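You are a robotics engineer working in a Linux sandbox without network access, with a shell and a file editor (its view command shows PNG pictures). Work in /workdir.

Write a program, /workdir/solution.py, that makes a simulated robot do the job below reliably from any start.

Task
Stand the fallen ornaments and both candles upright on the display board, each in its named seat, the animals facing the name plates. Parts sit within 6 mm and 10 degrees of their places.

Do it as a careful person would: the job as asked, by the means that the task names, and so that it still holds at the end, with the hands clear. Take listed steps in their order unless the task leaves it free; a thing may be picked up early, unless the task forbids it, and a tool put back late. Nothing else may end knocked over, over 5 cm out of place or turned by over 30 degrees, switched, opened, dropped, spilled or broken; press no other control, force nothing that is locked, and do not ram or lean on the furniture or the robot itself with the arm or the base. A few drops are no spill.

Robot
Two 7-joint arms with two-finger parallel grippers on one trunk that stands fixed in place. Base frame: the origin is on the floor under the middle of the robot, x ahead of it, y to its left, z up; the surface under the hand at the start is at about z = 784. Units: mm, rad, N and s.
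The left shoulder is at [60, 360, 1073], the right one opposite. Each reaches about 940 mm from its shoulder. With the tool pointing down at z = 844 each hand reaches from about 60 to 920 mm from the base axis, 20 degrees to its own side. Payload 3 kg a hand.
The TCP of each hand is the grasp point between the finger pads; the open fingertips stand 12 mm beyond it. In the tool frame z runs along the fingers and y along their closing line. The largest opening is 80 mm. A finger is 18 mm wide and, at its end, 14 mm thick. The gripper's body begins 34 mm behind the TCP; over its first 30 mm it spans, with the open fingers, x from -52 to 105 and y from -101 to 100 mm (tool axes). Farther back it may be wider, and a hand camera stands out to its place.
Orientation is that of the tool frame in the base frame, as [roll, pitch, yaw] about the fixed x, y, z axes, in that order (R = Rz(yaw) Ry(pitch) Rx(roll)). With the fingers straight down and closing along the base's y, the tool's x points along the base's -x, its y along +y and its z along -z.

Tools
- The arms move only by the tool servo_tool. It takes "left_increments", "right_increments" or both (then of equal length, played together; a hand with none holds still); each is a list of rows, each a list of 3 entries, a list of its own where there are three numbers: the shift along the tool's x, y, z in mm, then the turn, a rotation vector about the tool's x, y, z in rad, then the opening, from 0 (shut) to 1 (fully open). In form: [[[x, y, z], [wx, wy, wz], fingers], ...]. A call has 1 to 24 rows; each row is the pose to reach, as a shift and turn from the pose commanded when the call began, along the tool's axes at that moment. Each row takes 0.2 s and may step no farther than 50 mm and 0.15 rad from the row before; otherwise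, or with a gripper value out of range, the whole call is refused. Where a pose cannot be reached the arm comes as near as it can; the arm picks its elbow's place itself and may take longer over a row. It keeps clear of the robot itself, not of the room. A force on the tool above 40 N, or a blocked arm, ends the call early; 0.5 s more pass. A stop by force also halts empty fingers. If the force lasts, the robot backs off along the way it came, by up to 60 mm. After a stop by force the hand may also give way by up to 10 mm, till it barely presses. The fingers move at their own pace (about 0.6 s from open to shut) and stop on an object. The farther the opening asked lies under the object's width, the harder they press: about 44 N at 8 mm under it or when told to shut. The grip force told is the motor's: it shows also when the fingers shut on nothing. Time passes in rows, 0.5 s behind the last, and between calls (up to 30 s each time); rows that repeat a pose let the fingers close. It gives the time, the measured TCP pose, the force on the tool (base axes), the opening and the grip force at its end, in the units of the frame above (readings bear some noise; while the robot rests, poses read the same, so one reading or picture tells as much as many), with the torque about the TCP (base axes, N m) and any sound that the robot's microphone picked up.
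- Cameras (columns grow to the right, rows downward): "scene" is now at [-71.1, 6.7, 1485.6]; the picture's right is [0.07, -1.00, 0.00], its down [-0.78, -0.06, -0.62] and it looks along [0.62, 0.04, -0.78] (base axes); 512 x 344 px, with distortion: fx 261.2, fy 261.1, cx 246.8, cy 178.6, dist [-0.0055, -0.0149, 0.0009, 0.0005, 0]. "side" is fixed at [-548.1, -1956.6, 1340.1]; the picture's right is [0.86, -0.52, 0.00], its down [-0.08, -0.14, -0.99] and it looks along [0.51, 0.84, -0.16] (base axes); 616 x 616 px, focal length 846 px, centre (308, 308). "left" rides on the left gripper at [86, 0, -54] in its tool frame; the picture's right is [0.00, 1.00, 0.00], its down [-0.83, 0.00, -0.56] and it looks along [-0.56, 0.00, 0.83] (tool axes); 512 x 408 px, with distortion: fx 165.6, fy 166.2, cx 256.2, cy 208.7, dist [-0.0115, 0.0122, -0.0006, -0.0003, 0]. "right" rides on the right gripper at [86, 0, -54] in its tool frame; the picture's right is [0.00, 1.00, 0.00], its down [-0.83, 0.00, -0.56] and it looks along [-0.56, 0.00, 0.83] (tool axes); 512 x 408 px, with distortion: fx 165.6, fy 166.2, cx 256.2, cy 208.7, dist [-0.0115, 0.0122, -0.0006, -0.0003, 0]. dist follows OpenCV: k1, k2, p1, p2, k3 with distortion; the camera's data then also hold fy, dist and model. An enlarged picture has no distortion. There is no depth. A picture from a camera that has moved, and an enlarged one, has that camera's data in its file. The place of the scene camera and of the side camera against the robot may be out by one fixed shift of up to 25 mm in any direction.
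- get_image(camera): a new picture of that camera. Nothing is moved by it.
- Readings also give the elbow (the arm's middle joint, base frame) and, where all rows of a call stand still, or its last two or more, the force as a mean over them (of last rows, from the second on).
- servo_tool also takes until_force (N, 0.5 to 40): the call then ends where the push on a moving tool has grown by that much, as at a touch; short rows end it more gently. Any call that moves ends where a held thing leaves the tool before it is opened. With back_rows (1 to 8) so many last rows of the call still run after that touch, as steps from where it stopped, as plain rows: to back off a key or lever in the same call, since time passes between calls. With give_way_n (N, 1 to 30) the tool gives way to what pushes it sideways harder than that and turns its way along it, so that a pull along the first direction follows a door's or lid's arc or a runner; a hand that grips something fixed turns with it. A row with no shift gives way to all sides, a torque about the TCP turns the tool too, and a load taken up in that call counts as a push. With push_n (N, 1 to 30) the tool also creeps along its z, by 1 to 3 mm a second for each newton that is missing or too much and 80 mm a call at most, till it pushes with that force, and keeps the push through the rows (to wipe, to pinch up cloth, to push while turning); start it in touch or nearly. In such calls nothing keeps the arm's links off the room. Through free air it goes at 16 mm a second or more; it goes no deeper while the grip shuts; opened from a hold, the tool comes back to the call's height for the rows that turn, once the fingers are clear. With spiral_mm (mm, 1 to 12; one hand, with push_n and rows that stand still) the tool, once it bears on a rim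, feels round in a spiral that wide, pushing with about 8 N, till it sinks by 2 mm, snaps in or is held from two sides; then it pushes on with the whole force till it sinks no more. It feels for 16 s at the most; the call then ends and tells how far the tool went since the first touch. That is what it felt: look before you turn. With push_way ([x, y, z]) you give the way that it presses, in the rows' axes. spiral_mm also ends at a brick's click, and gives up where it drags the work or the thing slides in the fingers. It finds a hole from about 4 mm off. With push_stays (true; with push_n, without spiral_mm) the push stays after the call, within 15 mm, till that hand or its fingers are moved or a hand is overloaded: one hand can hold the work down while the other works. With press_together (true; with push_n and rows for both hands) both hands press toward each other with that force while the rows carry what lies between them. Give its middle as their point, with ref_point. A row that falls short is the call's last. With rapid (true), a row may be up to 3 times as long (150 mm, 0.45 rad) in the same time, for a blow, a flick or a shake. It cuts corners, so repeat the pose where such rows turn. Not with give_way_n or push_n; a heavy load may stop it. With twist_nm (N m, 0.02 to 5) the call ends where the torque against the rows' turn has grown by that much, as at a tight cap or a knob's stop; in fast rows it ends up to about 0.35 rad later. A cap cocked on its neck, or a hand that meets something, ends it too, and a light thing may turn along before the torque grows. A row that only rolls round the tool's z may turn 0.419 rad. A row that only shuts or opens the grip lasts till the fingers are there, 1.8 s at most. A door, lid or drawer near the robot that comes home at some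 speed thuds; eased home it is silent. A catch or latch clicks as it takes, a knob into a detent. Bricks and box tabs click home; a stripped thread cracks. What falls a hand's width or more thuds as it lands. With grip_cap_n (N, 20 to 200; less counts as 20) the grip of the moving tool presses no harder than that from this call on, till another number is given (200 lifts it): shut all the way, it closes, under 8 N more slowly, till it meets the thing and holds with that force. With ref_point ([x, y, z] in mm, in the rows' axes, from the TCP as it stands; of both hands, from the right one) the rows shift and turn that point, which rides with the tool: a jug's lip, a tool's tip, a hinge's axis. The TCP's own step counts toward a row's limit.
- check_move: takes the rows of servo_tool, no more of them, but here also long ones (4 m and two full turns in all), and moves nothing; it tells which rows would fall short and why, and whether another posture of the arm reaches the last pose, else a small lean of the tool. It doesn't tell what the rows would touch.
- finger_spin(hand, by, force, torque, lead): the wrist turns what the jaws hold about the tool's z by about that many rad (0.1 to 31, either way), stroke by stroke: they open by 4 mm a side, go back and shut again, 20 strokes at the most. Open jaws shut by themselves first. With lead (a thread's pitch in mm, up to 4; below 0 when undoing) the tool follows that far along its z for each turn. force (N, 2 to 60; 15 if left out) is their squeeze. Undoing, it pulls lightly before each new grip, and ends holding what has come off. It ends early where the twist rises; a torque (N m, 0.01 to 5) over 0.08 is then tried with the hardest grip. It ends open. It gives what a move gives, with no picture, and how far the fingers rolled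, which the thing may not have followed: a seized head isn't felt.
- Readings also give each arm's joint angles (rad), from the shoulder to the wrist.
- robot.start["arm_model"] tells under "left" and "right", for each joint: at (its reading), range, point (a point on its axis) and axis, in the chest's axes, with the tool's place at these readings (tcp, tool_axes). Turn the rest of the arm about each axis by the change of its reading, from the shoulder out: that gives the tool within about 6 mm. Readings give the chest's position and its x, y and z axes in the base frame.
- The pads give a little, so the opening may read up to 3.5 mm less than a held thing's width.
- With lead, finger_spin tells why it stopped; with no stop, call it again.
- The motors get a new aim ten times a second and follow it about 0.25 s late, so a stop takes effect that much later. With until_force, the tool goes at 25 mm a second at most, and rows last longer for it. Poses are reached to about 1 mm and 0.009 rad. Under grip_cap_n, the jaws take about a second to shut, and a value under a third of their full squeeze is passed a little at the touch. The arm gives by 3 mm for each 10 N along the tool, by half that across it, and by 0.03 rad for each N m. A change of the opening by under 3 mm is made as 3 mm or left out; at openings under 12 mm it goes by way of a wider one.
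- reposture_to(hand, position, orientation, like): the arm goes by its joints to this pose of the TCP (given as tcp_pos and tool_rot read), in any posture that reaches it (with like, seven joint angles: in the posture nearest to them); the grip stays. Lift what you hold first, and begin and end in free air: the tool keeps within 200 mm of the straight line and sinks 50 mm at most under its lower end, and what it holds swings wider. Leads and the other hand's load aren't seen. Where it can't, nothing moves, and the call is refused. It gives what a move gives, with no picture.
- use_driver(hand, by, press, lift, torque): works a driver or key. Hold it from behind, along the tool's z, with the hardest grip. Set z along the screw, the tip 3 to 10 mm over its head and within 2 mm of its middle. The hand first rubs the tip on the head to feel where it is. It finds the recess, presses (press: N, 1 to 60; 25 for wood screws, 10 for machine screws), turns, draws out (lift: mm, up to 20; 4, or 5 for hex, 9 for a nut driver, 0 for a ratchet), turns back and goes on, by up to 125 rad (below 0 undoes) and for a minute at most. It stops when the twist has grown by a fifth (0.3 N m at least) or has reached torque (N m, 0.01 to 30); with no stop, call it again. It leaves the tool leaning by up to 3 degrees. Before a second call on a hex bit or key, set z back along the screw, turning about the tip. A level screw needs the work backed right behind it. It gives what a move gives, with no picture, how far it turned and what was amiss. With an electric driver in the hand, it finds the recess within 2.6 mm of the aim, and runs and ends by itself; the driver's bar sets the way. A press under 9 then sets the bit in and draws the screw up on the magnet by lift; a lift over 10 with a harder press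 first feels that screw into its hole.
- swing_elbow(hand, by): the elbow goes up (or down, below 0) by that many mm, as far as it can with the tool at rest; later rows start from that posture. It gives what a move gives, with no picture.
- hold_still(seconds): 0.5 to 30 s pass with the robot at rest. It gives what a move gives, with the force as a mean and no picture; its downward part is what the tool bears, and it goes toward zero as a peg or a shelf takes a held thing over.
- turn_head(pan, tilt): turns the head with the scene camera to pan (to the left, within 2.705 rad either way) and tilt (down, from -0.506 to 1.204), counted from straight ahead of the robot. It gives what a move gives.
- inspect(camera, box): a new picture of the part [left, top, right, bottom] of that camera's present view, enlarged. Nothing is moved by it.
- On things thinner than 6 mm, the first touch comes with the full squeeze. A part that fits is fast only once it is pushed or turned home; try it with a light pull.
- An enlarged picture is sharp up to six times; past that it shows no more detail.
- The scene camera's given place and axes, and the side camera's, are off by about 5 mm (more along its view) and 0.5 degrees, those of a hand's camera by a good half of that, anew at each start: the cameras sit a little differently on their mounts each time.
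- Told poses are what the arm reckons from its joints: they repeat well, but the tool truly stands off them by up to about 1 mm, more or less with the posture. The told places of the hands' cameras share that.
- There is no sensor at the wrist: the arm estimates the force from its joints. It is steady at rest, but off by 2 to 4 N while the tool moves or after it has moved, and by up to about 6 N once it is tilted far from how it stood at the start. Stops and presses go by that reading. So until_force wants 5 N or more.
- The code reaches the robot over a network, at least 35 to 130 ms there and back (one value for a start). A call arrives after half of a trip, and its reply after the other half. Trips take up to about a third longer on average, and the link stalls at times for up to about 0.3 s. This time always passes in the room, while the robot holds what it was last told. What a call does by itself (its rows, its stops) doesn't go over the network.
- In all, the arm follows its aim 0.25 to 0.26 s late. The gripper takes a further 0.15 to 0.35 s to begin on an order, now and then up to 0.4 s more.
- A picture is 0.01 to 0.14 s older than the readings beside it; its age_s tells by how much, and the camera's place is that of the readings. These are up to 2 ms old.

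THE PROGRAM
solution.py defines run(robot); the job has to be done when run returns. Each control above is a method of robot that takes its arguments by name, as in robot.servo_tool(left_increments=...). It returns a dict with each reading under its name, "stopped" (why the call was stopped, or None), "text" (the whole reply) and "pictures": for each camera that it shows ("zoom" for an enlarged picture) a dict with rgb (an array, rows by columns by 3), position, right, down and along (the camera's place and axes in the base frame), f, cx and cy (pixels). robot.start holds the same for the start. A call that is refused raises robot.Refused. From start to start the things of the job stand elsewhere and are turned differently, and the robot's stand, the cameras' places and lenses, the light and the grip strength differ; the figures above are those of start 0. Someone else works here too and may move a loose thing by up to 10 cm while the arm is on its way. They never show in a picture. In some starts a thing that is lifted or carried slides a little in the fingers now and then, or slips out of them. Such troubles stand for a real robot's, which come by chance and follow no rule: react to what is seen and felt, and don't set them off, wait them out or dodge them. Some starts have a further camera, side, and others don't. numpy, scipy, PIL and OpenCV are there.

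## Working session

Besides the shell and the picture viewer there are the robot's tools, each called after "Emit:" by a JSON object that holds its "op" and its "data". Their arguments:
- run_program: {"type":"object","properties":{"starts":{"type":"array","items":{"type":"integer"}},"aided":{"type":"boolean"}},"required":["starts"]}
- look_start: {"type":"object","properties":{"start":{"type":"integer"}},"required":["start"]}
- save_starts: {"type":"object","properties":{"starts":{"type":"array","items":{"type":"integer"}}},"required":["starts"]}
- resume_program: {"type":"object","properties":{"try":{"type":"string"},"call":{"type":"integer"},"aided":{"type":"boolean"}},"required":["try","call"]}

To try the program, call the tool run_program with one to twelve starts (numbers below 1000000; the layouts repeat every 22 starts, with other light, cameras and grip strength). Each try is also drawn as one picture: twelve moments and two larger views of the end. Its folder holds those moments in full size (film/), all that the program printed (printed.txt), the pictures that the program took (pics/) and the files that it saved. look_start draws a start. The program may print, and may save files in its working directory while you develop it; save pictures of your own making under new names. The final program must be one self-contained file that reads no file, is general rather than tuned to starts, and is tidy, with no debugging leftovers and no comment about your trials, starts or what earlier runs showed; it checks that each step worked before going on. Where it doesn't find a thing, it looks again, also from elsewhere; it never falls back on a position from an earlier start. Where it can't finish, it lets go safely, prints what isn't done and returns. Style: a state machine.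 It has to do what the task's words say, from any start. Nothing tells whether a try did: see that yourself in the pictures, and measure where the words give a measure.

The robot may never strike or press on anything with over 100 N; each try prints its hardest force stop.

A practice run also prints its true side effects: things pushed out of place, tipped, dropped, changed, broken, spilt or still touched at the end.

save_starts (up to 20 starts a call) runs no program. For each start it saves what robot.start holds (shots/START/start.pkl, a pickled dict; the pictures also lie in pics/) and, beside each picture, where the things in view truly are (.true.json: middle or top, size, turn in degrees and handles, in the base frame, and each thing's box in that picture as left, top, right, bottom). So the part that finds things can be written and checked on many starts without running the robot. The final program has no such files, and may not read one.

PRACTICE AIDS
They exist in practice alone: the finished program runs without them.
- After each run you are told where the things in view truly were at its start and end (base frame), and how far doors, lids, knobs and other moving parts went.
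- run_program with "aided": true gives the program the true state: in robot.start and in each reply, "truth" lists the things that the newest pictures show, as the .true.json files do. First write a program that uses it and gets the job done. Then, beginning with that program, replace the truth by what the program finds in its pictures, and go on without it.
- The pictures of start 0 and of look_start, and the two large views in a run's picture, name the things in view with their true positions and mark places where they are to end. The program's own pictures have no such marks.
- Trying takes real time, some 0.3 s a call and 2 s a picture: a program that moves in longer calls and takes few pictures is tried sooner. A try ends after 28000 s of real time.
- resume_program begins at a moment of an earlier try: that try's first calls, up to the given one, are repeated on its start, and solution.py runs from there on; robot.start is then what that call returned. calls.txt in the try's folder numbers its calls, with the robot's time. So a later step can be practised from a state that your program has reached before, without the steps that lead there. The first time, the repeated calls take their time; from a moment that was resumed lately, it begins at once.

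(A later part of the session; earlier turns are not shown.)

```bash
cd /workdir && cat dev/offline.py dev/view.py dev/play.py; cat /tmp/pr.py
```

```text
import pickle,sys,time,json,glob
sys.path.insert(0,'/workdir/tools')
from grid import grid
np.set_printoptions(precision=2,suppress=True,linewidth=200)
class OffCam:
    def __init__(s,name): s.cell=None; s.name=name; s.error=np.eye(4); s.cast=np.zeros(3); s.anchor=None; s.hand=name in HANDS
def old_views(run,cams):
    out=[]
    for p in pickle.load(open(f'/workdir/runs/{run}/shots.pkl','rb')):
        if p['cam'] not in cams: continue
        boxes=[]
        for h,T,w in (('left',p['TL'],p['wl']),('right',p['TR'],p['wr'])): boxes+=(Gripper.at(w).in_view if h==p['cam'] else Gripper.at(w).boxes).moved(T)
        v=View(cams[p['cam']],p,boxes,np.vstack([move_balls(T,WRIST_BALLS) for T in (p['TL'],p['TR'])])); v.tag=p['tag']; v.rgb=p['rgb']; out.append(v)
    return out
def draw(v,pts,size=320,zoom=True,cols=None):
    uv=v.pixels(pts)
    if not len(uv): return np.zeros((size,size,3),np.uint8)
    c=(uv.min(0)+uv.max(0))/2; k=size/(np.ptp(uv,axis=0).max()*1.3)
    if not zoom: c=v.size/2; k=size/v.size.max()
    M=np.array([[k,0,size/2-k*c[0]],[0,k,size/2-k*c[1]]])
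    im=cv2.warpAffine(v.rgb[:,:,::-1].copy(),M,(size,size),flags=cv2.INTER_CUBIC); im=cv2.convertScaleAbs(im,alpha=110/max(im.mean(),50))
    for i,u in enumerate(uv@M[:,:2].T+M[:,2]): cv2.circle(im,tuple((u*8).astype(int)),5,(255,0,255) if cols is None or cols[i] else (0,255,0),-1,cv2.LINE_AA,3)
    return im
def six(T): return np.r_[T[:3,3],Rotation.from_matrix(T[:3,:3]).as_euler('xyz',degrees=True)]
def load_rec(run,final=True):
    d=pickle.load(open(sorted(glob.glob(f'/workdir/runs/{run}*/rec.pkl'),key=len)[0],'rb')); cams={n:OffCam(n) for n in('left','right','scene')}
    for r in d['views']:
        r['things']=[('pot' if n=='flo'+'wers' else n,p) for n,p in r['things']]; r['tag']=r['tag'].replace('flo'+'wers','pot')
        if 'fitted' in r and r['fitted'][0]=='flo'+'wers': r['fitted']=('pot',r['fitted'][1])
    for n,c in cams.items(): c.error=d['errors'][n]; c.cast=d['casts'][n]
    d['cams']=cams; cc=Cell.__new__(Cell); cc.board=cc.room=d['board']
    for c in cams.values(): c.cell=cc
    def view(i):
        r=d['views'][i]; p=dict(r['picture']); p['rgb']=cv2.imdecode(p['jpg'],1)
        v=View(cams[r['cam']],p,[b for n,h in r['hands'].items() for b in (Gripper.at(h[1]).in_view if n==r['cam'] else Gripper.at(h[1]).boxes).moved(h[0])],r['balls']); v.rgb=p['rgb']; v.tag=r['tag']; v.rec=r; v.number=i; v.told=r.get('anchor',np.eye(4))@v.told; return v
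    d['view']=view; d['tags']=[(r['cam'],r['tag']) for r in d['views']]
    d['of']=lambda tag,hand: [view(i) for i,(c,t) in enumerate(d['tags']) if t==tag and (c!='scene')==hand]
    return d
def known(d,i,name=None,k=0):
    r=d['views'][i]; P=[p for n,p in r['things'] if n==name]; return P[k]
def screens_of(d,i,name,k=0):
    r=d['views'][i]; skip=[j for j,(n,p) in enumerate(r['things']) if n==name][k]
    return [move_balls(p,SHAPES[n].balls) for j,(n,p) in enumerate(r['things']) if j!=skip and p is not None]
def show(v,shape,frame,size=280,screens=()):
    p=shape.outline(frame,v.eye)[0]; return draw(v,p,size,cols=v.sees(p,screens))
def true_of(d,name):
    out={}
    for r in d['views']:
        for t in r['truth'] or ():
            if name in t['name'] and 'small' not in t['name'] and 'snuffer' not in t['name']: out[tuple(np.round(np.array(t['centre'])/30))]=t
    return list(out.values())
def cell_at(d,i,n=0):
    c=Cell(FakeRobot(n)); r=d['views'][i]; c.board=c.room=d['board']; c.freshener=r['freshener']
    for t,(_,p),s in zip(c.things,r['things'],r['seats']): t.pose=p; t.seat=None if s is None else SEATS[s]
    for h in c.hands.values(): c.robot.set(h.name,h.arm.outline(h.home[None])[0][0],h.home)
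    c.readings.update(c.robot.r); return c
d=load_rec(sys.argv[1]); ims=[]
for a in sys.argv[2:]:
    i=int(a.split(':')[0]); v=d['view'](i); r=v.rec
    if 'fitted' in r: name,f=r['fitted']
    else:
        name=a.split(':')[1] if ':' in a else r['tag'].split()[-1]
        P=[p for n,p in d['views'][min(i+1,len(d['views'])-1)]['things'] if n==name and p is not None]
        f=min(P,key=lambda p:np.linalg.norm(v.pixels(p[None,:3,3])-v.size/2)) if P else None
    im=v.rgb[:,:,::-1].copy(); im=cv2.convertScaleAbs(im,alpha=120/max(im.mean(),50)); k=400/im.shape[1]; im=cv2.resize(im,(400,int(im.shape[0]*k)),interpolation=cv2.INTER_AREA)
    if f is not None:
        p=SHAPES[name].outline(f,v.eye)[0]; s=v.sees(p,[move_balls(f,SHAPES[name].foliage)])
        for u,q in zip(v.pixels(p)*k,s): cv2.circle(im,tuple(np.clip(u*8,-9999,9999).astype(int)),5,(255,0,255) if q else (0,255,0),-1,cv2.LINE_AA,3)
    cv2.putText(im,f"{i} {r['cam']} {r['tag']}",(3,14),0,.45,(0,255,255),1); ims.append(np.pad(im,((0,320-im.shape[0]),(0,0),(0,0))))
while len(ims)%4: ims.append(ims[0]*0)
cv2.imwrite('/workdir/viz/m.png',np.vstack([np.hstack(ims[i:i+4]) for i in range(0,len(ims),4)]))
BASE=None
FRESH={0: [295.0, 262.0], 1: [358.0, 244.0], 2: [332.0, 271.0], 3: [325.0, 271.0], 4: [303.0, 298.0], 5: [366.0, 312.0], 6: [324.0, 255.0], 7: [350.0, 326.0], 8: [371.0, 313.0], 9: [309.0, 250.0], 10: [327.0, 318.0], 11: [311.0, 321.0], 12: [354.0, 245.0], 13: [375.0, 291.0], 14: [339.0, 314.0], 15: [359.0, 255.0], 16: [347.0, 238.0], 17: [309.0, 303.0], 18: [313.0, 235.0], 19: [320.0, 315.0], 20: [370.0, 256.0], 21: [354.0, 322.0]}
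def layout(n):
    global BASE
    if BASE is None:
        d=load_rec('016_start13'); BASE=d['views'][-1]['things'],json.load(open('/workdir/shots/13/pics/000_scene.true.json'))['things']
    c=Cell(FakeRobot(n)); T={}
    for f in glob.glob(f'/workdir/shots/{n}/pics/*.true.json'):
        for t in json.load(open(f))['things']: T[t['name'],t.get('tilt',0)<10]=t
    by=T['display board',True]['centre'][1]; c.board=c.room=pose(None,(518,by,801))
    for t,(name,p) in zip(c.things,BASE[0]):
        key={'spray':'room spray bottle','candle':'gold candle','pot':'artificial flower pot'}.get(name,'toy '+name); up=p[2,2]>.7
        a=[x for x in BASE[1] if x['name']==key and (x['tilt']<10)==up][0]; b=T[key,up]
        t.pose=pose(turn(Z,b['yaw']-a['yaw']),b['centre'])@pose(None,-np.array(a['centre']))@p
    F=T.get(('air freshener',True)); c.freshener=c.board@pose(None,(*(np.array(FRESH[n])+(4,3)),-17))
    for h in c.hands.values(): c.robot.set(h.name,h.arm.outline(h.home[None])[0][0],h.home)
    c.readings.update(c.robot.r); return c,F is not None
def say(r):
    return f"{r.hand.name[0]} {r.purpose} c{r.cost:.1f} at{apply(r.grasp.tool,(0,0,12)).round()} dir{r.grasp.tool[:3,2].round(1)} lean{r.grasp.lean:.0f}/{math.degrees(math.acos(min(1,-r.goal[2,2]))):.0f} w{r.grasp.width:.0f}"
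def play(n):
    c,F=layout(n); print('start',n,'freshener',F); j=Job(c.robot); j.cell=c
    for k in range(20):
        t0=time.time()
        for t,p in j.agenda():
            r=plan_pick(c,t,p)
            if r: break
            print('   --',t.name,p)
        else: break
        o=plan_onward(r.hand,t,r.grasp,r.purpose,r.place); s=say(r); t.picks+=1
        if r.purpose=='shift': t.shifts+=1; s+=f' {(o.place-t.pose)[:3,3]}'
        if r.purpose=='pass':
            g=o.takes.grasp; s+=f" -> at{apply(g.tool,(0,0,12)).round()} dir{g.tool[:3,2].round(1)} gap{passing_gap(r.grasp,g,inverse(r.grasp.tool)@g.tool):.0f} pc{partners(t.shape,r.grasp)[0][0]:.1f} c{o.cost:.1f}"; o=plan_seating(r.hand.other,t,g)
        print('  ',t.name,' '.join(s.split()),f'on{o.cost:.1f} {time.time()-t0:.1f}s'); t.pose,t.seat=o.place,o.seat
    print('undone',[t.name for t in c.things if not t.seat])
for n in map(int,sys.argv[1:]): play(n); sys.stdout.flush()
d=load_rec('030_start16'); c=cell_at(d,221); t=[t for t in c.things if t.name=='rhino'][0]
vs=[d['view'](i) for i in (221,220)]
for v in vs: v.camera.cell=c
locate(c,t,vs); print(six(t.pose),t.shape.lowest(t.pose),c.ground(t.centre))
for rough in (False,True):
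    grasps,frames,ways,costs=pick_options(c,t,rough); print(len(costs),np.isfinite(costs).sum())
    for n in np.argsort(costs)[:8]: print('  ',round(costs[n],1),apply(grasps[n].tool,(0,0,12)).round(),round(grasps[n].lean),round(grasps[n].width),six(ways[n,-1]).round(),len(partners(t.shape,grasps[n])),grasps[n].headroom.round())
for p in (WAYS_TO_SEAT,LAY,SHIFT):
    r=plan_pick(c,t,p); print(p,r and (r.hand.name,r.purpose,r.cost))
```

```bash
cd /workdir && tools/lg 031_start0 55 100 210; echo ......; tools/lg 031_start0 250 300 210
```

```text
 load lion [50, 51] [0.78 0.85] moved [-1.6 0.6 -0.7 -0.1 1.2 -0. ] err[-0.5 -0.9 -0.7] tilt 1/0 yaw -180/-180.0 w 29.2 0.7s
 load lion [52, 53] [0.81 0.9 ] moved [ 0.3 -0.4 -0.3 0.1 -0.2 -0. ] err[-0.9 -0.4 -0.8] tilt 0/1 yaw 180/180.0 w 29.2 0.6s
 lower 1.1 [ 0.5 0.8 -1.1 -0.2 0.2 -0.3] [-0.7, 0.0, 1.8]
 load lion [54, 55] [0.82 0.9 ] moved [-0. -0.4 0.4 0.1 0.7 0.1] err[-0.8 -0. -0.2] tilt 1/1 yaw -180/-180.0 w 29.2 0.4s
 sits True [-0.9 0.4 1.1 0.1 0.9 0.2] err[-0.8 -0. -0.2] tilt 1/1 yaw -180/-180.0
verify lion call 173 view 58 t 270 real 421
 locate lion [56, 57] [0.87 0.42] moved [8.27 1.28] err[-4. -6.8 -2.2] tilt 0/0 yaw 179/-180.0
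 sits True [ 2.2 4.3 -0.2 -0.2 -0. 0.3] err[-2.4 -4.1 -1.4] tilt 0/0 yaw -180/-180.0
survey lion call 173 view 58 t 270 real 424
 panda SEAT; rhino [ 680. -117. 807.]; lion SEAT; spray [680. 117. 804.]; candle [796. -39. 817.]; candle [835. 127. 810.]; tiger [ 860. -137. 802.]; pot [ 658. -256. 818.]
choose call 179 view 59 t 282 real 435
 locate rhino [60, 59] [0.87 0.53] moved [1.77 2.78] err[ 0. -0.9 -2.2] tilt 120/119 yaw -170/-170.0
 plan rhino right pass cost 16.3 [ 694. -117. 807. 180. 14. -170.] at [-1. -4. 30.] lean 118 w 42
pick rhino call 183 view 61 t 288 real 447
 locate rhino [61, 60, 59] [0.87 0.8 0.55] moved [0.63 0.35] err[ 0.6 -0.8 -2.3] tilt 120/119 yaw -170/-170.0
 grip off [ 0.2 0.1 0.2 -0.3 -0. -0.1] force [0.8, 2.3, 2.0]
 TROUBLE the right hand met 31 mm in place of the rhino's 42 mm
recover rhino call 190 view 62 t 304 real 462
survey rhino call 193 view 62 t 311 real 467
 panda SEAT; rhino [ 681. -115. 807.]; lion SEAT; spray [680. 117. 804.]; candle [796. -39. 817.]; candle [835. 127. 810.]; tiger [ 860. -137. 802.]; pot [ 658. -256. 818.]
choose call 196 view 63 t 315 real 474
 locate rhino [64, 63] [0.86 0.52] moved [3.75 3.13] err[-0.3 -0.1 -2.1] tilt 120/119 yaw -173/-173.0
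 plan rhino right pass cost 17.9 [ 694. -114. 807. -180. 14. -173.] at [-1. -4. 30.] lean 118 w 42
pick rhino call 200 view 65 t 320 real 481
 locate rhino [65, 64, 63] [0.9 0.59 0.68] moved [2.22 0.55] err[ 1.8 -0.4 -2.7] tilt 120/119 yaw -173/-173.0
 grip off [-0.5 0.3 -0.8 -0.2 0. 0.1] force [1.5, 0.5, 1.2]
 TROUBLE the right hand met 32 mm in place of the rhino's 42 mm
recover rhino call 207 view 66 t 336 real 496
survey rhino call 210 view 66 t 342 real 500
 panda SEAT; rhino [ 683. -111. 806.]; lion SEAT; spray [680. 117. 804.]; candle [796. -39. 817.]; candle [835. 127. 810.]; tiger [ 860. -137. 802.]; pot [ 658. -256. 818.]
choose call 213 view 67 t 346 real 505
 locate rhino [68, 67] [0.88 0.53] moved [5.07 5.84] err[-0.1 -0.4 -2.4] tilt 120/119 yaw -179/-179.0
 plan rhino right pass cost 9.4 [ 678. -105. 807. 170. 4. 179.] at [19. 1. 26.] lean 110 w 56
pick rhino call 217 view 69 t 352 real 516
 locate rhino [69, 68, 67] [0.82 0.82 0.61] moved [0.72 0.78] err[ 0.3 -0.9 -2.1] tilt 119/119 yaw -178/-179.0
 grip off [ 0.1 0.6 0.2 -0.1 -0.3 -0.1] force [0.7, 1.7, 1.9]
 grip 54.6 56.4 44.0 [0.6, 1.5, 2.0]
lift rhino call 224 view 70 t 368 real 532
route rhino call 226 view 70 t 372 real 537
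 plan rhino right pass_on cost 2.0 [397. 10. 925. -96. -42. 56.] at [-18. 0. 34.] lean 20 w 39
pass_on rhino call 226 view 70 t 372 real 540
 load rhino [70, 71] [0.85 0.61] moved [ 0.7 -0.4 -0.8 -0.2 0.2 0.6] err[ 0. 0.1 -0.9] tilt 45/45 yaw 43/42.0 w 54.6 0.5s
 grip off [ 0.3 0. -0. -0. -0.3 -0.1] force [-4.2, -1.0, 3.3]
 grip 37.8 38.8 43.9 [-3.4, -0.5, 2.9]
......
 grip off [ 0.3 0.4 -0.4 0.1 0. 0.2] force [-1.7, -2.3, 3.2]
 grip 49.9 49.8 43.8 [-1.7, -2.3, 2.6]
lift candle call 562 view 158 t 927 real 1273
route candle call 563 view 158 t 929 real 1276
 plan candle left pass_on cost 2.1 [ 406. 8. 882. -161. -61. -112.] at [ 0. -0. 47.] lean 10 w 50
pass_on candle call 563 view 158 t 929 real 1281
 load candle [158, 159] [0.74 0.8 ] moved [-0.4 -0.3 -2.4 -0.4 4.4 0.6] err[ 0.7 0.2 -1.7] tilt 54/55 yaw 175/178.0 w 49.5 0.6s
route candle call 574 view 160 t 947 real 1312
 plan candle left pass_on cost 1.9 [ 406. 8. 880. -165. -59. -108.] at [-0. 0. 50.] lean 10 w 51
pass_on candle call 574 view 160 t 947 real 1316
 load candle [160, 161] [0.73 0.8 ] moved [ 0.1 0.2 0.2 -0.1 0.3 0.1] err[ 0.4 0.3 -1.6] tilt 56/57 yaw 175/178.0 w 49.5 0.6s
 grip off [-0.5 0.1 0.3 0.4 0.1 0.2] force [1.7, 2.2, 2.9]
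 grip 51.1 50.6 43.7 [1.2, 2.6, 1.6]
route candle call 586 view 162 t 969 real 1348
 plan candle right place cost 0.7 [ 529. 6. 844. -180. -10. -90.] None
place candle call 586 view 162 t 969 real 1350
 watch (np.float64(6.7), array([-320., -1., 76.])) 0.4s
 load candle [163, 164] [0.81 0.78] moved [ 1.8 -0.6 -2.4 -0.1 -1.7 -0. ] err[ 0.3 -0.2 0.4] tilt 2/2 yaw -60/-54.0 w 51.1 0.7s
 load candle [165, 166] [0.72 0.76] moved [ 0.1 0.3 0.3 -0.5 -0.2 -0.1] err[-0.2 -0.5 0.2] tilt 0/2 yaw -60/-54.0 w 51.1 0.5s
 lower 1.5 [ 0.4 -0.3 -1.4 0.1 -0. -0.2] [-1.8, 1.1, 1.3]
 load candle [167, 168] [0.61 0.7 ] moved [-0.2 -0.4 -0.1 -0.2 0.4 -0. ] err[ 0.9 -0.5 0.2] tilt 0/2 yaw -60/-54.0 w 51.1 0.5s
 sits True [ 0.4 0.4 1.5 -0.3 -0.2 0.2] err[ 0.9 -0.5 0.2] tilt 0/2 yaw -60/-54.0
verify candle call 611 view 171 t 997 real 1395
 locate candle [169, 170] [0.84 0.12] moved [11.04 0.4 ] err[11.4 -0.1 -2.1] tilt 0/0 yaw -60/-54.0
 sits False [ 5.2 6.3 -0.3 -4.1 1.7 -0. ] err[10.7 -0.6 -0.7] tilt 4/0 yaw -60/-54.0
 TROUBLE the candle does not stand in its seat
recover candle call 611 view 171 t 997 real 1399
survey candle call 611 view 171 t 997 real 1399
 panda SEAT; rhino SEAT; lion SEAT; spray SEAT; candle SEAT; candle [529. 5. 825.]; tiger SEAT; pot [ 646. -309. 815.]
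choose call 618 view 173 t 1009 real 1415
 locate candle [174, 173] [0.64 0.69] moved [0.57 0.15] err[ 0.5 -0.4 -0.2] tilt 0/0 yaw -60/-54.0
 sits True [ 0.8 -0.2 -0. -0. 0.1 0. ] err[ 0.5 -0.4 -0.4] tilt 0/0 yaw -60/-54.0
survey candle call 622 view 175 t 1014 real 1423
 panda SEAT; rhino SEAT; lion SEAT; spray SEAT; candle SEAT; candle SEAT; tiger SEAT; pot [ 646. -309. 815.]
choose call 626 view 176 t 1022 real 1431
 locate pot [177, 176] [0.71 0.43] moved [0.33 0.46] err[-102.1 67.7 -62.1] tilt 84/84 yaw -13/-104.0
 plan pot right lay cost 15.1 [ 667. -315. 836. 180. 36. 166.] at [-19. 0. 64.] lean 120 w 72
pick pot call 630 view 178 t 1028 real 1440
 locate pot [178, 177, 176] [0.9 0.29 0.49] moved [2.24 3.38] err[-102. 65.5 -62.6] tilt 81/84 yaw -12/-104.0
 grip off [ 0.2 -0.2 -0.4 0.1 0. -0.2] force [-3.1, 2.1, 1.9]
 grip 71.0 72.2 43.7 [-3.0, 2.1, 1.6]
lift pot call 636 view 179 t 1041 real 1452
route pot call 639 view 179 t 1048 real 1463
 plan pot right place cost 0.7 [ 350. -25. 837. -180. 36. -30.] None
place pot call 639 view 179 t 1048 real 1464
 watch (np.float64(5.2), array([264., 196., 73.])) 0.6s
 load pot [180, 181] [0.74 0.54] moved [ 1.3 -2.4 -0.9 2. 2. 1.8] err[ 84.4 -93.4 -54.9] tilt 86/87 yaw 140/60.0 w 71.0 3.1s
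 load pot [182, 183] [0.65 0.53] moved [ 0.9 2.1 -0.4 -1. -1.7 -2.4] err[ 86.4 -90. -59.4] tilt 82/85 yaw 146/63.0 w 71.0 3.2s
 load pot [184, 185] [0.65 0.55] moved [-0.2 0. 0.1 0.1 0.3 -0.1] err[ 83.9 -94.2 -56.1] tilt 84/86 yaw 147/61.0 w 71.0 2.7s
```

```bash
cd /workdir && tools/lg 031_start13 325 385 210; echo ......; tools/lg 031_start21 155 190 230
```

```text
 lower -6.0 [-6. 0.4 1.1 -0.2 0. 0.3] [-2.3, -1.2, 0.5]
 load pot [200, 201] [0.74 0.8 ] moved [ 3.4 -2.3 -5.3 3.2 -21.1 5.2] err[ 33. -64.4 -139.8] tilt 22/0 yaw -86/180.0 w 69.2 3.8s
 sits False [ 33.5 -11.1 -2.4 -7.5 -20.8 4.1] err[ 33. -64.4 -139.8] tilt 22/0 yaw -86/180.0
 load pot [202, 203] [0.5 0.8] moved [15.1 4.2 0.6 -5.2 20.6 -6.9] err[ 55.1 -4.1 -127.5] tilt 22/22 yaw -91/176.0 w 69.2 5.4s
lift pot call 715 view 204 t 1147 real 1614
route pot call 720 view 204 t 1160 real 1630
 plan pot right place cost 2.5 [ 529. -396. 855. 177. -80. 93.] None
place pot call 720 view 204 t 1160 real 1630
 watch (np.float64(7.6), array([161., 293., 75.])) 0.5s
 load pot [205, 206] [0.49 0.77] moved [ 2.1 0.4 -1.7 -1.2 -16. -3.9] err[ 45.3 -84.7 -97. ] tilt 17/20 yaw -92/180.0 w 69.2 4.3s
lift pot call 739 view 207 t 1199 real 1684
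route pot call 739 view 207 t 1199 real 1684
 plan pot right place cost 4.4 [ 529. -394. 853. -29. -83. -59.] None
place pot call 739 view 207 t 1199 real 1684
 watch (np.float64(7.5), array([161., 291., 77.])) 0.4s
 load pot [208, 209] [0.61 0.74] moved [-1. -0.7 -2.7 0.6 -5.6 2. ] err[ 37.9 -58. -121.1] tilt 6/5 yaw -89/-179.0 w 69.2 3.3s
lift pot call 751 view 210 t 1219 real 1712
route pot call 751 view 210 t 1219 real 1712
abandon pot call 751 view 210 t 1219 real 1714
 TROUBLE there was no way on for the pot
recover pot call 755 view 210 t 1230 real 1723
survey pot call 755 view 210 t 1230 real 1723
 panda SEAT; rhino SEAT; lion SEAT; spray SEAT; candle SEAT; candle SEAT; tiger SEAT; pot [ 528. -384. 837.]
choose call 760 view 212 t 1236 real 1729
 locate pot [213, 212] [0.72 0.43] moved [3.56 6.06] err[ 44.8 -64.7 -114.1] tilt 0/7 yaw -91/-179.0
 sits False [ 5.7 -1.9 4.7 -1.8 0.3 0. ] err[ 45.2 -64.4 -113.7] tilt 2/7 yaw -90/-179.0
 plan pot right stand cost 4.1 [ 530. -406. 863. -169. -80. 80.] at [19. -0. 64.] lean 80 w 71
pick pot call 764 view 214 t 1243 real 1735
 locate pot [214, 213, 212] [0.66 0.62 0.23] moved [7.45 2.39] err[ 43.9 -57.1 -113.5] tilt 0/7 yaw -89/-179.0
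 grip off [-0.1 1. -0.3 -0. -0.1 -0.1] force [-1.7, -1.0, 1.8]
 grip 70.1 71.1 24.2 [-1.4, -0.9, 1.9]
lift pot call 770 view 215 t 1259 real 1746
route pot call 771 view 215 t 1260 real 1748
 plan pot right place cost 2.4 [ 530. -400. 859. 180. -80. 90.] None
place pot call 771 view 215 t 1260 real 1748
 watch (np.float64(7.6), array([160., 297., 71.])) 0.5s
 load pot [216, 217] [0.61 0.72] moved [-1. 1.2 -1.4 1.7 -6.4 -0. ] err[ 41.8 -61.2 -117.5] tilt 6/7 yaw -88/-179.0 w 70.1 3.8s
 load pot [218, 219] [0.63 0.78] moved [-0.4 -0.2 -0.1 0.1 -0.2 0.4] err[ 41.6 -50.6 -122.8] tilt 0/1 yaw -90/179.0 w 70.1 4.2s
 lower -1.1 [-1.1 0.2 -0.4 -0. 0.3 0.3] [-3.5, -0.3, -3.4]
 load pot [220, 221] [0.66 0.82] moved [ 2.4 -0.1 0. -0.3 0.7 -1. ] err[ 41.2 -48.4 -120.7] tilt 1/0 yaw -90/179.0 w 70.1 4.2s
 sits True [-0.8 0.9 1.7 0.7 1. -0.3] err[ 41.2 -48.4 -120.7] tilt 1/0 yaw -90/179.0
verify pot call 792 view 224 t 1294 real 1803
 locate pot [222, 223] [0.59 0.7 ] moved [2.97 1.18] err[ 40.2 -50.9 -122.1] tilt 0/0 yaw -90/179.0
 sits True [-0.2 0.7 -0.1 0.1 0.3 -0.3] err[ 41.4 -48.6 -122.5] tilt 0/0 yaw -90/179.0
survey pot call 792 view 224 t 1294 real 1805
 panda SEAT; rhino SEAT; lion SEAT; spray SEAT; candle SEAT; candle SEAT; tiger SEAT; pot SEAT
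choose call 802 view 226 t 1308 real 1818
finish call 802 view 226 t 1308 real 1818
end 802 226 1308.1 1818.2173173427582 249.697946021
......
 panda SEAT; rhino SEAT; lion SEAT; spray [368. 146. 838.]; candle [828. 243. 811.]; candle [801. 116. 816.]; tiger [871. -25. 802.]; pot [ 646. -206. 816.]
choose call 346 view 103 t 542 real 716
 locate spray [104, 103] [0.67 0.68] moved [2.78 2.38] err[ 0.6 -0.2 -1.6] tilt 0/0 yaw 2/0.0
 plan spray left seat cost 3.4 [370. 145. 855. 180. -40. 92.] at [ 0. 0. 73.] lean 40 w 36
pick spray call 349 view 105 t 546 real 729
 locate spray [105, 104, 103] [0.94 0.66 0.69] moved [0.77 1.95] err[ 0.7 -0.1 -0.9] tilt 0/0 yaw -0/0.0
 grip off [ 0.2 0.5 0.1 0.1 -0. -0.2] force [0.1, -1.0, 1.4]
 grip 34.8 36.1 40.8 [0.1, -0.9, 2.4]
lift spray call 354 view 106 t 560 real 743
route spray call 355 view 106 t 562 real 745
 plan spray left place cost 1.0 [529. 355. 867. 180. -40. 90.] None
place spray call 355 view 106 t 562 real 745
 watch (np.float64(11.2), array([ 162., -277., 104.])) 0.3s
 load spray [107, 108] [0.78 0.7 ] moved [ 0.9 0. -0. 0. -0.3 -0.3] err[ 0.7 -0.5 0.2] tilt 0/0 yaw 0/0.0 w 34.8 0.6s
 load spray [109, 110] [0.82 0.83] moved [-0.4 -0.2 0.3 -0. 1.6 -0. ] err[-0.3 -0. -0.8] tilt 2/1 yaw -0/0.0 w 34.8 0.5s
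 load spray [111, 112] [0.81 0.81] moved [-0.1 -0.3 -0.5 -0.1 0.2 -0.1] err[ 0. 0.5 -0.8] tilt 1/1 yaw 0/0.0 w 34.8 0.5s
 lower 0.6 [ 0.1 -0. -0.6 0. 0.1 0.3] [0.4, -0.4, 1.2]
 load spray [113, 114] [0.57 0.77] moved [-0.8 0.3 0.9 -0. 0.3 -0.1] err[-0.3 -0.3 -1.2] tilt 0/1 yaw -0/0.0 w 34.8 0.4s
 sits True [ 0.1 0.1 -0.6 0.4 0.2 -0.2] err[-0.3 -0.3 -1.2] tilt 0/1 yaw -0/0.0
 stop 380 servo_tool left stopped in row 1 (left hand): the force on the tool passed its limit a [530. 355.4 868. ] [-0.4 -1.3 2.7]
verify spray call 383 view 117 t 589 real 789
 locate spray [115, 116] [0.82 0.93] moved [1.46 0.71] err[0.8 0.2 0.2] tilt 0/0 yaw -1/0.0
 sits True [ 0.3 -0.7 0.3 -0. -0. -0.7] err[ 0.7 0.3 -0.3] tilt 0/0 yaw -1/0.0
survey spray call 383 view 117 t 589 real 792
 panda SEAT; rhino SEAT; lion SEAT; spray SEAT; candle [828. 243. 811.]; candle [801. 116. 816.]; tiger [871. -25. 802.]; pot [ 646. -206. 816.]
choose call 390 view 118 t 602 real 803
 locate candle [119, 118] [0.84 0.36] moved [ 6.79 175.72] err[ 1.2 -0.4 -5.1] tilt 93/89 yaw -49/-49.0
 plan candle left stand cost 5.1 [ 823. 237. 803. 180. 33. -139.] at [ 0. 0. 40.] lean 60 w 50
pick candle call 395 view 120 t 609 real 825
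 locate candle [120, 119, 118] [0.86 0.74 0.57] moved [ 3. 174.3] err[ 1.1 -0.1 -2.1] tilt 92/89 yaw -49/-49.0
pick candle call 399 view 121 t 625 real 855
 locate candle [121, 120, 119, 118] [0.86 0.88 0.73 0.55] moved [0.35 0.39] err[ 1.1 0. -2.5] tilt 93/89 yaw -49/-49.0
 grip off [ 0.2 0.3 -0.1 0.1 -0. 0. ] force [0.6, -0.8, 1.5]
 grip 49.6 49.8 40.8 [0.6, -0.6, 1.6]
```

```bash
cd /workdir && sed -n 375,384p runs/031_start21/calls.txt | cut -c1-420; cat src/40_hand.py
```

```text
375 581.0 s servo_tool
376 583.1 s servo_tool
377 584.3 s servo_tool
378 584.4 s inspect
379 584.5 s inspect
380 585.9 s servo_tool
381 589.2 s servo_tool
382 589.3 s inspect
383 589.4 s inspect
384 592.8 s reposture_to


# -------------------------------------------------------------------- motion

TRAVEL_MARGIN = 22.0
FREE_GAP = 18.0
LONGEST_HOP = 0.9
TOUCH_N, PULL_N, FIRM_N, GRIP_N = 7.0, 15.0, 14.0, 40.0


class Hand:
    """One arm with its gripper: readings, planned travel and guarded straight moves."""

    def __init__(self, cell, name):
        start = cell.robot.start
        self.cell, self.name = cell, name
        self.arm = Arm(start["arm_model"][name], pose(np.array(start["chest axes"]).T, start["chest position"]))
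        self.fingers = min(1.0, start[name + "_width"] / OPENING)
        self.load = self.grasp = None
        self.travelled, self.shunned, self.barred = 0.0, np.zeros((0, 7)), []
        self.random = np.random.default_rng(0)
        joints, costs = self.arm.postures(hanging((310, math.copysign(420, self.arm.shoulder[1]), 1080))[None])
        self.home = joints[0, costs[0].argmin()]

    def reading(self, key):
        return self.cell.readings[f"{self.name}_{key}"]

    @property
    def tool(self):
        return pose(Rotation.from_euler("xyz", self.reading("tool_rot")).as_matrix(), self.reading("tcp_pos"))

    @property
    def joints(self):
        return np.array(self.reading("joint angles"))

    @property
    def width(self):
        return self.reading("width")

    @property
    def other(self):
        return self.cell.hands[HANDS[1 - HANDS.index(self.name)]]

    @property
    def load_pose(self):
        return self.tool @ inverse(self.grasp.tool)

    @property
    def lost_load(self):
        return self.load is not None and self.width < 0.5 * self.load.shape.least_width

    def load_balls(self):
        return self.grasp.carried(self.load.shape) if self.load else None

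    def solid(self, joints=None, opening=None, gripper=True):
        """Boxes and balls of this arm, as an obstacle to the other one."""
        tools, links = self.arm.outline((self.joints if joints is None else joints)[None])
        balls = [links[0], self.arm.column, move_balls(tools[0], WRIST_BALLS)]
        if not gripper:
            return [], balls
        if self.load:
            balls.append(move_balls(tools[0], self.load_balls()))
        return Gripper.at(self.width if opening is None else opening).boxes.moved(tools[0]), balls

    def gap(self, joints, obstacles, opening, load=None):
        """Clearance of the whole arm and of a load (balls in the tool frame) at each posture."""
        tools, links = self.arm.outline(joints)
        gap = np.minimum(obstacles.hand_gap(tools, opening), obstacles.ball_gap(links))
        gap = np.minimum(gap, ball_gaps(move_balls(tools, Gripper.at(opening).points[::3]), self.arm.column))
        if load is not None:
            gap = np.minimum(gap, np.minimum(obstacles.ball_gap(move_balls(tools, load)), self.arm.load_gap(tools, links, load)))
        return gap

    def way_free(self, a, b, obstacles, margin):
        joints = np.linspace(a, b, int(np.abs(b - a).max() / 0.045) + 2)
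        if self.barred and cdist(joints, self.barred, "chebyshev").min() < 0.06:
            return False
        load = self.load_balls()
        return all((self.gap(part, obstacles, self.width, load) >= margin(part)).all()
                   for part in (joints[2::5], joints) if len(part))

    def detours(self, start, goal, count, spread):
        """Postures that put the tool above or beside its straight way."""
        mix = np.clip(self.random.uniform(-0.2, 1.2, (count, 1)), 0, 1)
        joints = start + (goal - start) * mix + self.random.normal(0, spread, (count, 7))
        tools = self.arm.outline(np.vstack([start, goal, joints]))[0]
        offsets = self.random.uniform((-200, -120, 0), (80, 120, 300), (count, 3)) * self.random.random((count, 1)) ** 0.7
        tools[2:, :3, 3] = tools[0, :3, 3] + (tools[1, :3, 3] - tools[0, :3, 3]) * mix + offsets
        joints, found = self.arm.refine(tools[2:], joints, 12, False)
        return joints[found]

    def find_way(self, goal, obstacles):
        """Postures to pass on a clear way to the goal: a lazily checked road map. Only its ends may be tight."""
        def margin(joints):
            widening = tight + 80 * np.abs(joints[:, None] - ends).max(2)
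            return np.minimum(widening.min(1), np.clip(tight.min(), room, TRAVEL_MARGIN))

        start, load, room = self.joints, self.load_balls(), TRAVEL_MARGIN
        ends = np.array([start, goal])
        tight = self.gap(ends, obstacles, self.width, load)
        if tight[1] < -5:
            raise Trouble(f"the {self.name} hand's goal is not clear")
        tight -= 0.25 * np.abs(tight) + 1
        if self.way_free(start, goal, obstacles, margin):
            return [goal]
        for count, spread, room in ((50, 0.05, TRAVEL_MARGIN), (120, 0.25, 12), (240, 0.6, 3)):
            nodes = np.vstack([ends, self.detours(start, goal, count, spread)])
            gaps = self.gap(nodes, obstacles, self.width, load)
            usable = (gaps > margin(nodes) + 3) | (np.arange(len(nodes)) < 2)
            nodes, toll = nodes[usable], np.maximum(0, 50 - gaps[usable]) / 100
            height = self.arm.outline(nodes)[0][:, 2, 3]
            toll += (height - height.min()) / (250 if self.load else 1000)
            length = cdist(*[nodes * (1.5, 1.5, 1, 1.2, 0.7, 0.7, 0.4)] * 2) + 0.2 + (toll[:, None] + toll[None]) / 2
            checked = set()
            for _ in range(3 * count):
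                total, before = dijkstra(length, indices=0, return_predecessors=True)
                if not np.isfinite(total[1]):
                    break
                way = [1]
                while way[0] != 0:
                    way.insert(0, before[way[0]])
                for a, b in zip(way, way[1:]):
                    if (a, b) not in checked and not self.way_free(nodes[a], nodes[b], obstacles, margin):
                        length[a, b] = length[b, a] = 0
                        break
                    checked.add((a, b))
                else:
                    return list(nodes[way[1:]])
        raise Trouble(f"no clear way for the {self.name} hand")

    def hop(self, a, b, tool=None):
        """Goes from posture to posture, in pieces so short that the tool stays near the straight line of each.

        Returns False if the arm has taken another posture on the way.
        """
        tools = self.arm.outline(np.linspace(a, b, 11))[0]
        places, target = tools[:, :3, 3], tools[-1] if tool is None else tool
        astray = np.linalg.norm(places - np.linspace(places[0], places[-1], 11), axis=1).max()
        if astray < 100 and places[:, 2].min() > places[[0, -1], 2].min() - 30 and np.abs(b - a)[:6].max() < LONGEST_HOP:
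            try:
                self.check(self.cell.call("reposture_to", hand=self.name, position=target[:3, 3].tolist(),
                                          orientation=euler(target[:3, :3]), like=b.tolist()))
                if departs(self.tool, target, 8, 5):
                    raise Trouble(f"the {self.name} hand did not arrive")
                return np.abs(self.joints - b).max() < 0.3
            except Refusal:
                if np.abs(b - a).max() < 0.3:
                    self.line(target)
                    return np.abs(self.joints - b).max() < 0.3
        return self.hop(a, (a + b) / 2) and self.hop((a + b) / 2, b, tool)

    def travel(self, goal, tool=None):
        """Goes through free air to a posture. If that fails, the goal is shunned and the way on is barred."""
        self.withdraw()
        self.travelled, self.cell.cameras[self.name].anchor = self.cell.readings["time_s"], None
        target, way = self.arm.outline(goal[None])[0][0] if tool is None else tool, []
        try:
            for _ in range(4):
                way = [self.joints] + self.find_way(goal, self.cell.obstacles(self))
                while len(way) > 1 and self.hop(way[0], way[1], tool if len(way) == 2 else None):
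                    way.pop(0)
                if len(way) == 1 or not departs(self.tool, target, 8, 5):
                    self.barred.clear()
                    return
            raise Trouble(f"the {self.name} arm does not keep to its way")
        except Trouble:
            self.shunned = np.vstack([self.shunned, goal])
            if not way:
                self.barred.clear()
            elif np.abs(way[1] - self.joints).max() > 0.2:
                self.barred.append(self.joints + 0.12 * (way[1] - self.joints) / np.abs(way[1] - self.joints).max())
            raise

    def park(self):
        if np.abs(self.joints - self.home).max() > 0.15:
            self.travel(self.home)

    def check(self, reply):
        if self.load and "left the tool" in (reply["stopped"] or ""):
            self.shut()
        if self.lost_load:
            raise Trouble(f"the {self.load.name} slipped out of the {self.name} hand")
        if reply["stopped"]:
            raise Trouble(reply["stopped"])

    def line(self, target, step=25.0, touch=None):
        """Moves straight to the target. With touch (N) it ends at a touch, and then returns True."""
        options = {"until_force": touch} if touch else {}
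        for _ in range(4):
            change = inverse(self.tool) @ target
            shift, spin = change[:3, 3], rotvec(change[:3, :3])
            count = max(1, math.ceil(max(np.linalg.norm(shift) / step, np.linalg.norm(spin) / 0.1)))
            rows = [[(shift * k / count).tolist(), (spin * k / count).tolist(), self.fingers]
                    for k in range(1, min(count, 24) + 1)]
            reply = self.cell.call("servo_tool", **{self.name + "_increments": rows}, **options)
            if touch and "as much as was asked" in (reply["stopped"] or ""):
                self.check({"stopped": None})
                return True
            self.check(reply)
            if not departs(self.tool, target, 3, 2):
                break
        if departs(self.tool, target, 6, 3):
            raise Trouble(f"the {self.name} hand fell short")
        return False

    def feel(self, target, step=4.0):
        """Moves toward the target until a touch that recurs at once. Returns how far it is from the target."""
        for attempt in range(5):
            before = self.tool
            if not self.line(target, step, TOUCH_N) or (attempt and difference(before, self.tool)[0] < 2):
                break
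        return difference(self.tool, target)[0]

    def withdraw(self):
        """Leaves a tight place by the straight ways that have the most room. A load first rises above the board."""
        obstacles, load = self.cell.obstacles(self), self.load_balls()
        for _ in range(5):
            low = self.load and self.load.shape.lowest(self.load_pose) < self.cell.board[2, 3] + 4
            if not low and self.gap(self.joints[None], obstacles, self.width, load)[0] > FREE_GAP:
                return
            tool, options = self.tool, []
            back, inward = -tool[:3, 2], unit((self.arm.shoulder - tool[:3, 3]) * (1, 0.3, 0))
            ways = [Z, Z + 0.4 * inward, Z + inward]
            if load is None or back[2] > 0.3:
                ways += [back, back + Z, 3 * back + Z, back + inward]
            for way, toll in zip(unit(ways), (0, 0.1, 0.2, 0.05, 0.1, 0.1, 0.2)):
                tools = np.array([shifted(tool, way * distance) for distance in (3, 8, 15, 22, 30, 40, 50)[:5 if low else 7]])
                path = self.arm.follow(self.joints, tools)
                if path is not None:
                    options.append((np.exp(-self.gap(path, obstacles, self.width, load) / 8).sum() + toll, tools[-1]))
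            if not options:
                return
            self.line((options[0] if low else min(options, key=lambda one: one[0]))[1], 6, PULL_N)

    def settle(self, target):
        """Moves straight to the target and takes out the error that remains."""
        for _ in range(3):
            if departs(self.tool, target, 0.35, 0.25):
                self.line(target)

    def open(self, opening):
        self.fingers = float(np.clip(opening / OPENING, 0, 1))
        for _ in range(3):
            if abs(self.width - self.fingers * OPENING) > 2:
                self.cell.call("servo_tool", **{self.name + "_increments": [[[0, 0, 0], [0, 0, 0], self.fingers]]})

    def shut(self):
        self.fingers = 0.0
        for _ in range(3):
            self.cell.call("servo_tool", grip_cap_n=GRIP_N, **{self.name + "_increments": [[[0, 0, 0], [0, 0, 0], 0.0]]})
            if self.reading("gripper_force") > FIRM_N:
                break
        return self.width
```

```bash
cd /workdir && tools/lg 031_start13 290 326 210; echo; tools/lg 031_start21 300 330 210
```

```text
 lower -1.0 [ 0.9 -0. 0.6 0.3 -0.1 -0.2] [-0.9, -0.4, -4.4]
 load pot [178, 179] [0.72 0.52] moved [-1. 0.3 -2. 0.1 -1.1 -0.6] err[ 80.8 -94.1 -60.3] tilt 83/84 yaw 144/60.0 w 69.5 3.1s
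verify pot call 631 view 182 t 995 real 1380
 locate pot [180, 181] [0.84 0.48] moved [6.65 3.71] err[ 75.9 -96.6 -63.2] tilt 85/84 yaw 141/60.0
survey pot call 631 view 182 t 995 real 1381
 panda SEAT; rhino SEAT; lion SEAT; spray SEAT; candle SEAT; candle SEAT; tiger SEAT; pot [364. -89. 814.]
choose call 637 view 183 t 1005 real 1392
 locate pot [184, 183] [0.83 0.71] moved [6.55 3.58] err[ 81.4 -93.3 -61.8] tilt 84/84 yaw 152/60.0
 plan pot left pass cost 10.6 [351. -75. 837. 180. 36. -30.] at [-19. 0. 64.] lean 120 w 72
pick pot call 640 view 185 t 1010 real 1400
 locate pot [185, 184, 183] [0.92 0.68 0.39] moved [0.88 2.06] err[ 81. -92.6 -62. ] tilt 82/84 yaw 149/60.0
 grip off [-0.1 -0.7 -0.5 0.1 -0. -0. ] force [-0.5, -1.2, 1.6]
 grip 70.7 72.2 23.7 [-0.4, -2.0, 1.7]
lift pot call 648 view 186 t 1028 real 1415
route pot call 649 view 186 t 1030 real 1419
 plan pot left pass_on cost 7.2 [ 393. 13. 1017. 114. 57. -32.] at [19. -0. 64.] lean 80 w 71
pass_on pot call 649 view 186 t 1030 real 1419
 load pot [186, 187] [0.73 0.42] moved [-0.6 0.3 -0.6 0.5 2.2 0.5] err[ 97.9 -52.9 -81.9] tilt 55/54 yaw -122/120.0 w 70.7 1.7s
 grip off [-0.1 -0.1 0.1 -0.1 -0. -0. ] force [-5.8, 1.2, -0.5]
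 grip 69.2 71.1 23.7 [-5.9, 1.2, -0.3]
route pot call 665 view 188 t 1059 real 1465
 plan pot right place cost 2.7 [ 530. -399. 859. 180. -80. 90.] None
place pot call 665 view 188 t 1059 real 1465
 watch (np.float64(7.6), array([160., 296., 71.])) 0.5s
 load pot [189, 190] [0.46 0.75] moved [-11.8 -1.5 0.9 0.2 0.5 -0.1] err[ 39.1 -44.1 -139.1] tilt 0/1 yaw -90/180.0 w 69.2 4.8s
 load pot [191, 192] [0.41 0.63] moved [-4.3 0.6 1.5 -0.2 -0.1 0.6] err[ 38.2 -43.6 -143.7] tilt 1/1 yaw -90/180.0 w 69.2 6.6s
lift pot call 685 view 193 t 1098 real 1530
route pot call 686 view 193 t 1100 real 1533
 plan pot right place cost 2.4 [ 531. -399. 875. 177. -80. 93.] None
place pot call 686 view 193 t 1100 real 1534
 watch (np.float64(8.3), array([160., 296., 55.])) 0.4s
 load pot [194, 195] [0.33 0.82] moved [ 0.7 -0.3 0.6 -0.4 -0.7 -2.5] err[ 41.5 -45.7 -142.6] tilt 3/0 yaw -90/180.0 w 69.2 3.6s
 load pot [196, 197] [0.42 0.9 ] moved [ 2.2 -0.6 -1.3 0.3 -0.2 1.3] err[ 34.4 -45.4 -141.1] tilt 1/2 yaw -90/180.0 w 69.2 3.2s
 load pot [198, 199] [0.39 0.88] moved [-0. 0.9 -0.4 0.1 0.2 1.4] err[ 36. -43.9 -141.8] tilt 2/2 yaw -90/180.0 w 69.2 2.9s
 lower -6.0 [-6. 0.4 1.1 -0.2 0. 0.3] [-2.3, -1.2, 0.5]
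 load pot [200, 201] [0.74 0.8 ] moved [ 3.4 -2.3 -5.3 3.2 -21.1 5.2] err[ 33. -64.4 -139.8] tilt 22/0 yaw -86/180.0 w 69.2 3.8s

 locate tiger [180, 181] [0.88 0.83] moved [0.86 0.65] err[ 0.2 -0.2 -0.5] tilt 0/0 yaw 180/180.0
 sits True [-0.2 -1.7 0.3 -0. 0. -0.3] err[ 0.1 -0.2 -1. ] tilt 0/0 yaw 180/180.0
survey tiger call 623 view 182 t 974 real 1353
 panda SEAT; rhino SEAT; lion SEAT; spray SEAT; candle SEAT; candle SEAT; tiger SEAT; pot [ 646. -206. 816.]
choose call 629 view 183 t 986 real 1365
 locate pot [184, 183] [0.85 0.63] moved [0.97 1.86] err[-103.7 68.1 -61.1] tilt 85/84 yaw -5/-104.0
 plan pot left pass cost 9.6 [ 666. -211. 837. 179. 35. 166.] at [-19. 0. 64.] lean 120 w 72
pick pot call 633 view 185 t 992 real 1379
 locate pot [185, 184, 183] [0.85 0.84 0.67] moved [0.16 1.04] err[-103.6 68. -61. ] tilt 84/84 yaw -11/-104.0
 grip off [ 0. 0.6 0. 0.2 -0.2 0.1] force [-0.9, 0.6, 0.2]
 grip 70.6 72.2 41.0 [-0.7, 0.4, 0.4]
lift pot call 642 view 186 t 1012 real 1395
route pot call 644 view 186 t 1017 real 1402
 plan pot left pass_on cost 4.8 [385. 18. 971. 0. 80. -90.] at [19. -0. 64.] lean 80 w 71
pass_on pot call 644 view 186 t 1017 real 1403
 stop 646 reposture_to left stopped (left hand): the held thing left the tool; the commanded pose [ 588.7 -98.1 1019.4] [ 0.2 0.5 -0.4]
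 SOUND 646 ['heard: thud']
 HOPFAIL left [ 0.95 0.47 -0.22 1.64 -0.09 0.88 0.29] [ 0.72 0.61 -0.19 1.19 0.54 1.68 -0.31] [ 0.84 0.46 -0.16 1.6 0.14 0.99 0.07] 60.0 56.0 52.0 other [-0.2 -1.01 -0.03 2.85 -0.03 1.29 -0.21]
 TROUBLE the pot slipped out of the left hand
recover pot call 647 view 186 t 1022 real 1411
survey pot call 648 view 186 t 1024 real 1412
 panda SEAT; rhino SEAT; lion SEAT; spray SEAT; candle SEAT; candle SEAT; tiger [ 456. -186. 815.]; pot [ 608. -104. 818.]
choose call 654 view 190 t 1028 real 1428
 locate tiger [191, 190] [0.86 0.67] moved [3.39 1.33] err[-0.4 2.1 -1.1] tilt 84/84 yaw 107/107.0
 locate pot [193, 192] [0.5 0.32] moved [5.02 1.72] err[-89.2 71.2 -65.4] tilt 84/88 yaw -33/-108.0
 plan tiger right lay cost 17.2 [ 461. -183. 817. 176. -2. -73.] at [ 7. -0. 37.] lean 80 w 28
pick tiger call 661 view 194 t 1043 real 1447
 locate tiger [194, 191, 190] [0.87 0.85 0.7 ] moved [0.5 0.09] err[-0.6 2.1 -0.7] tilt 84/84 yaw 107/107.0
 grip off [ 0.2 -0.4 0.2 0. 0. 0.4] force [-0.1, 0.0, 1.9]
 grip 30.4 28.0 41.0 [-0.2, -0.4, 2.0]
lift tiger call 667 view 195 t 1055 real 1459
```

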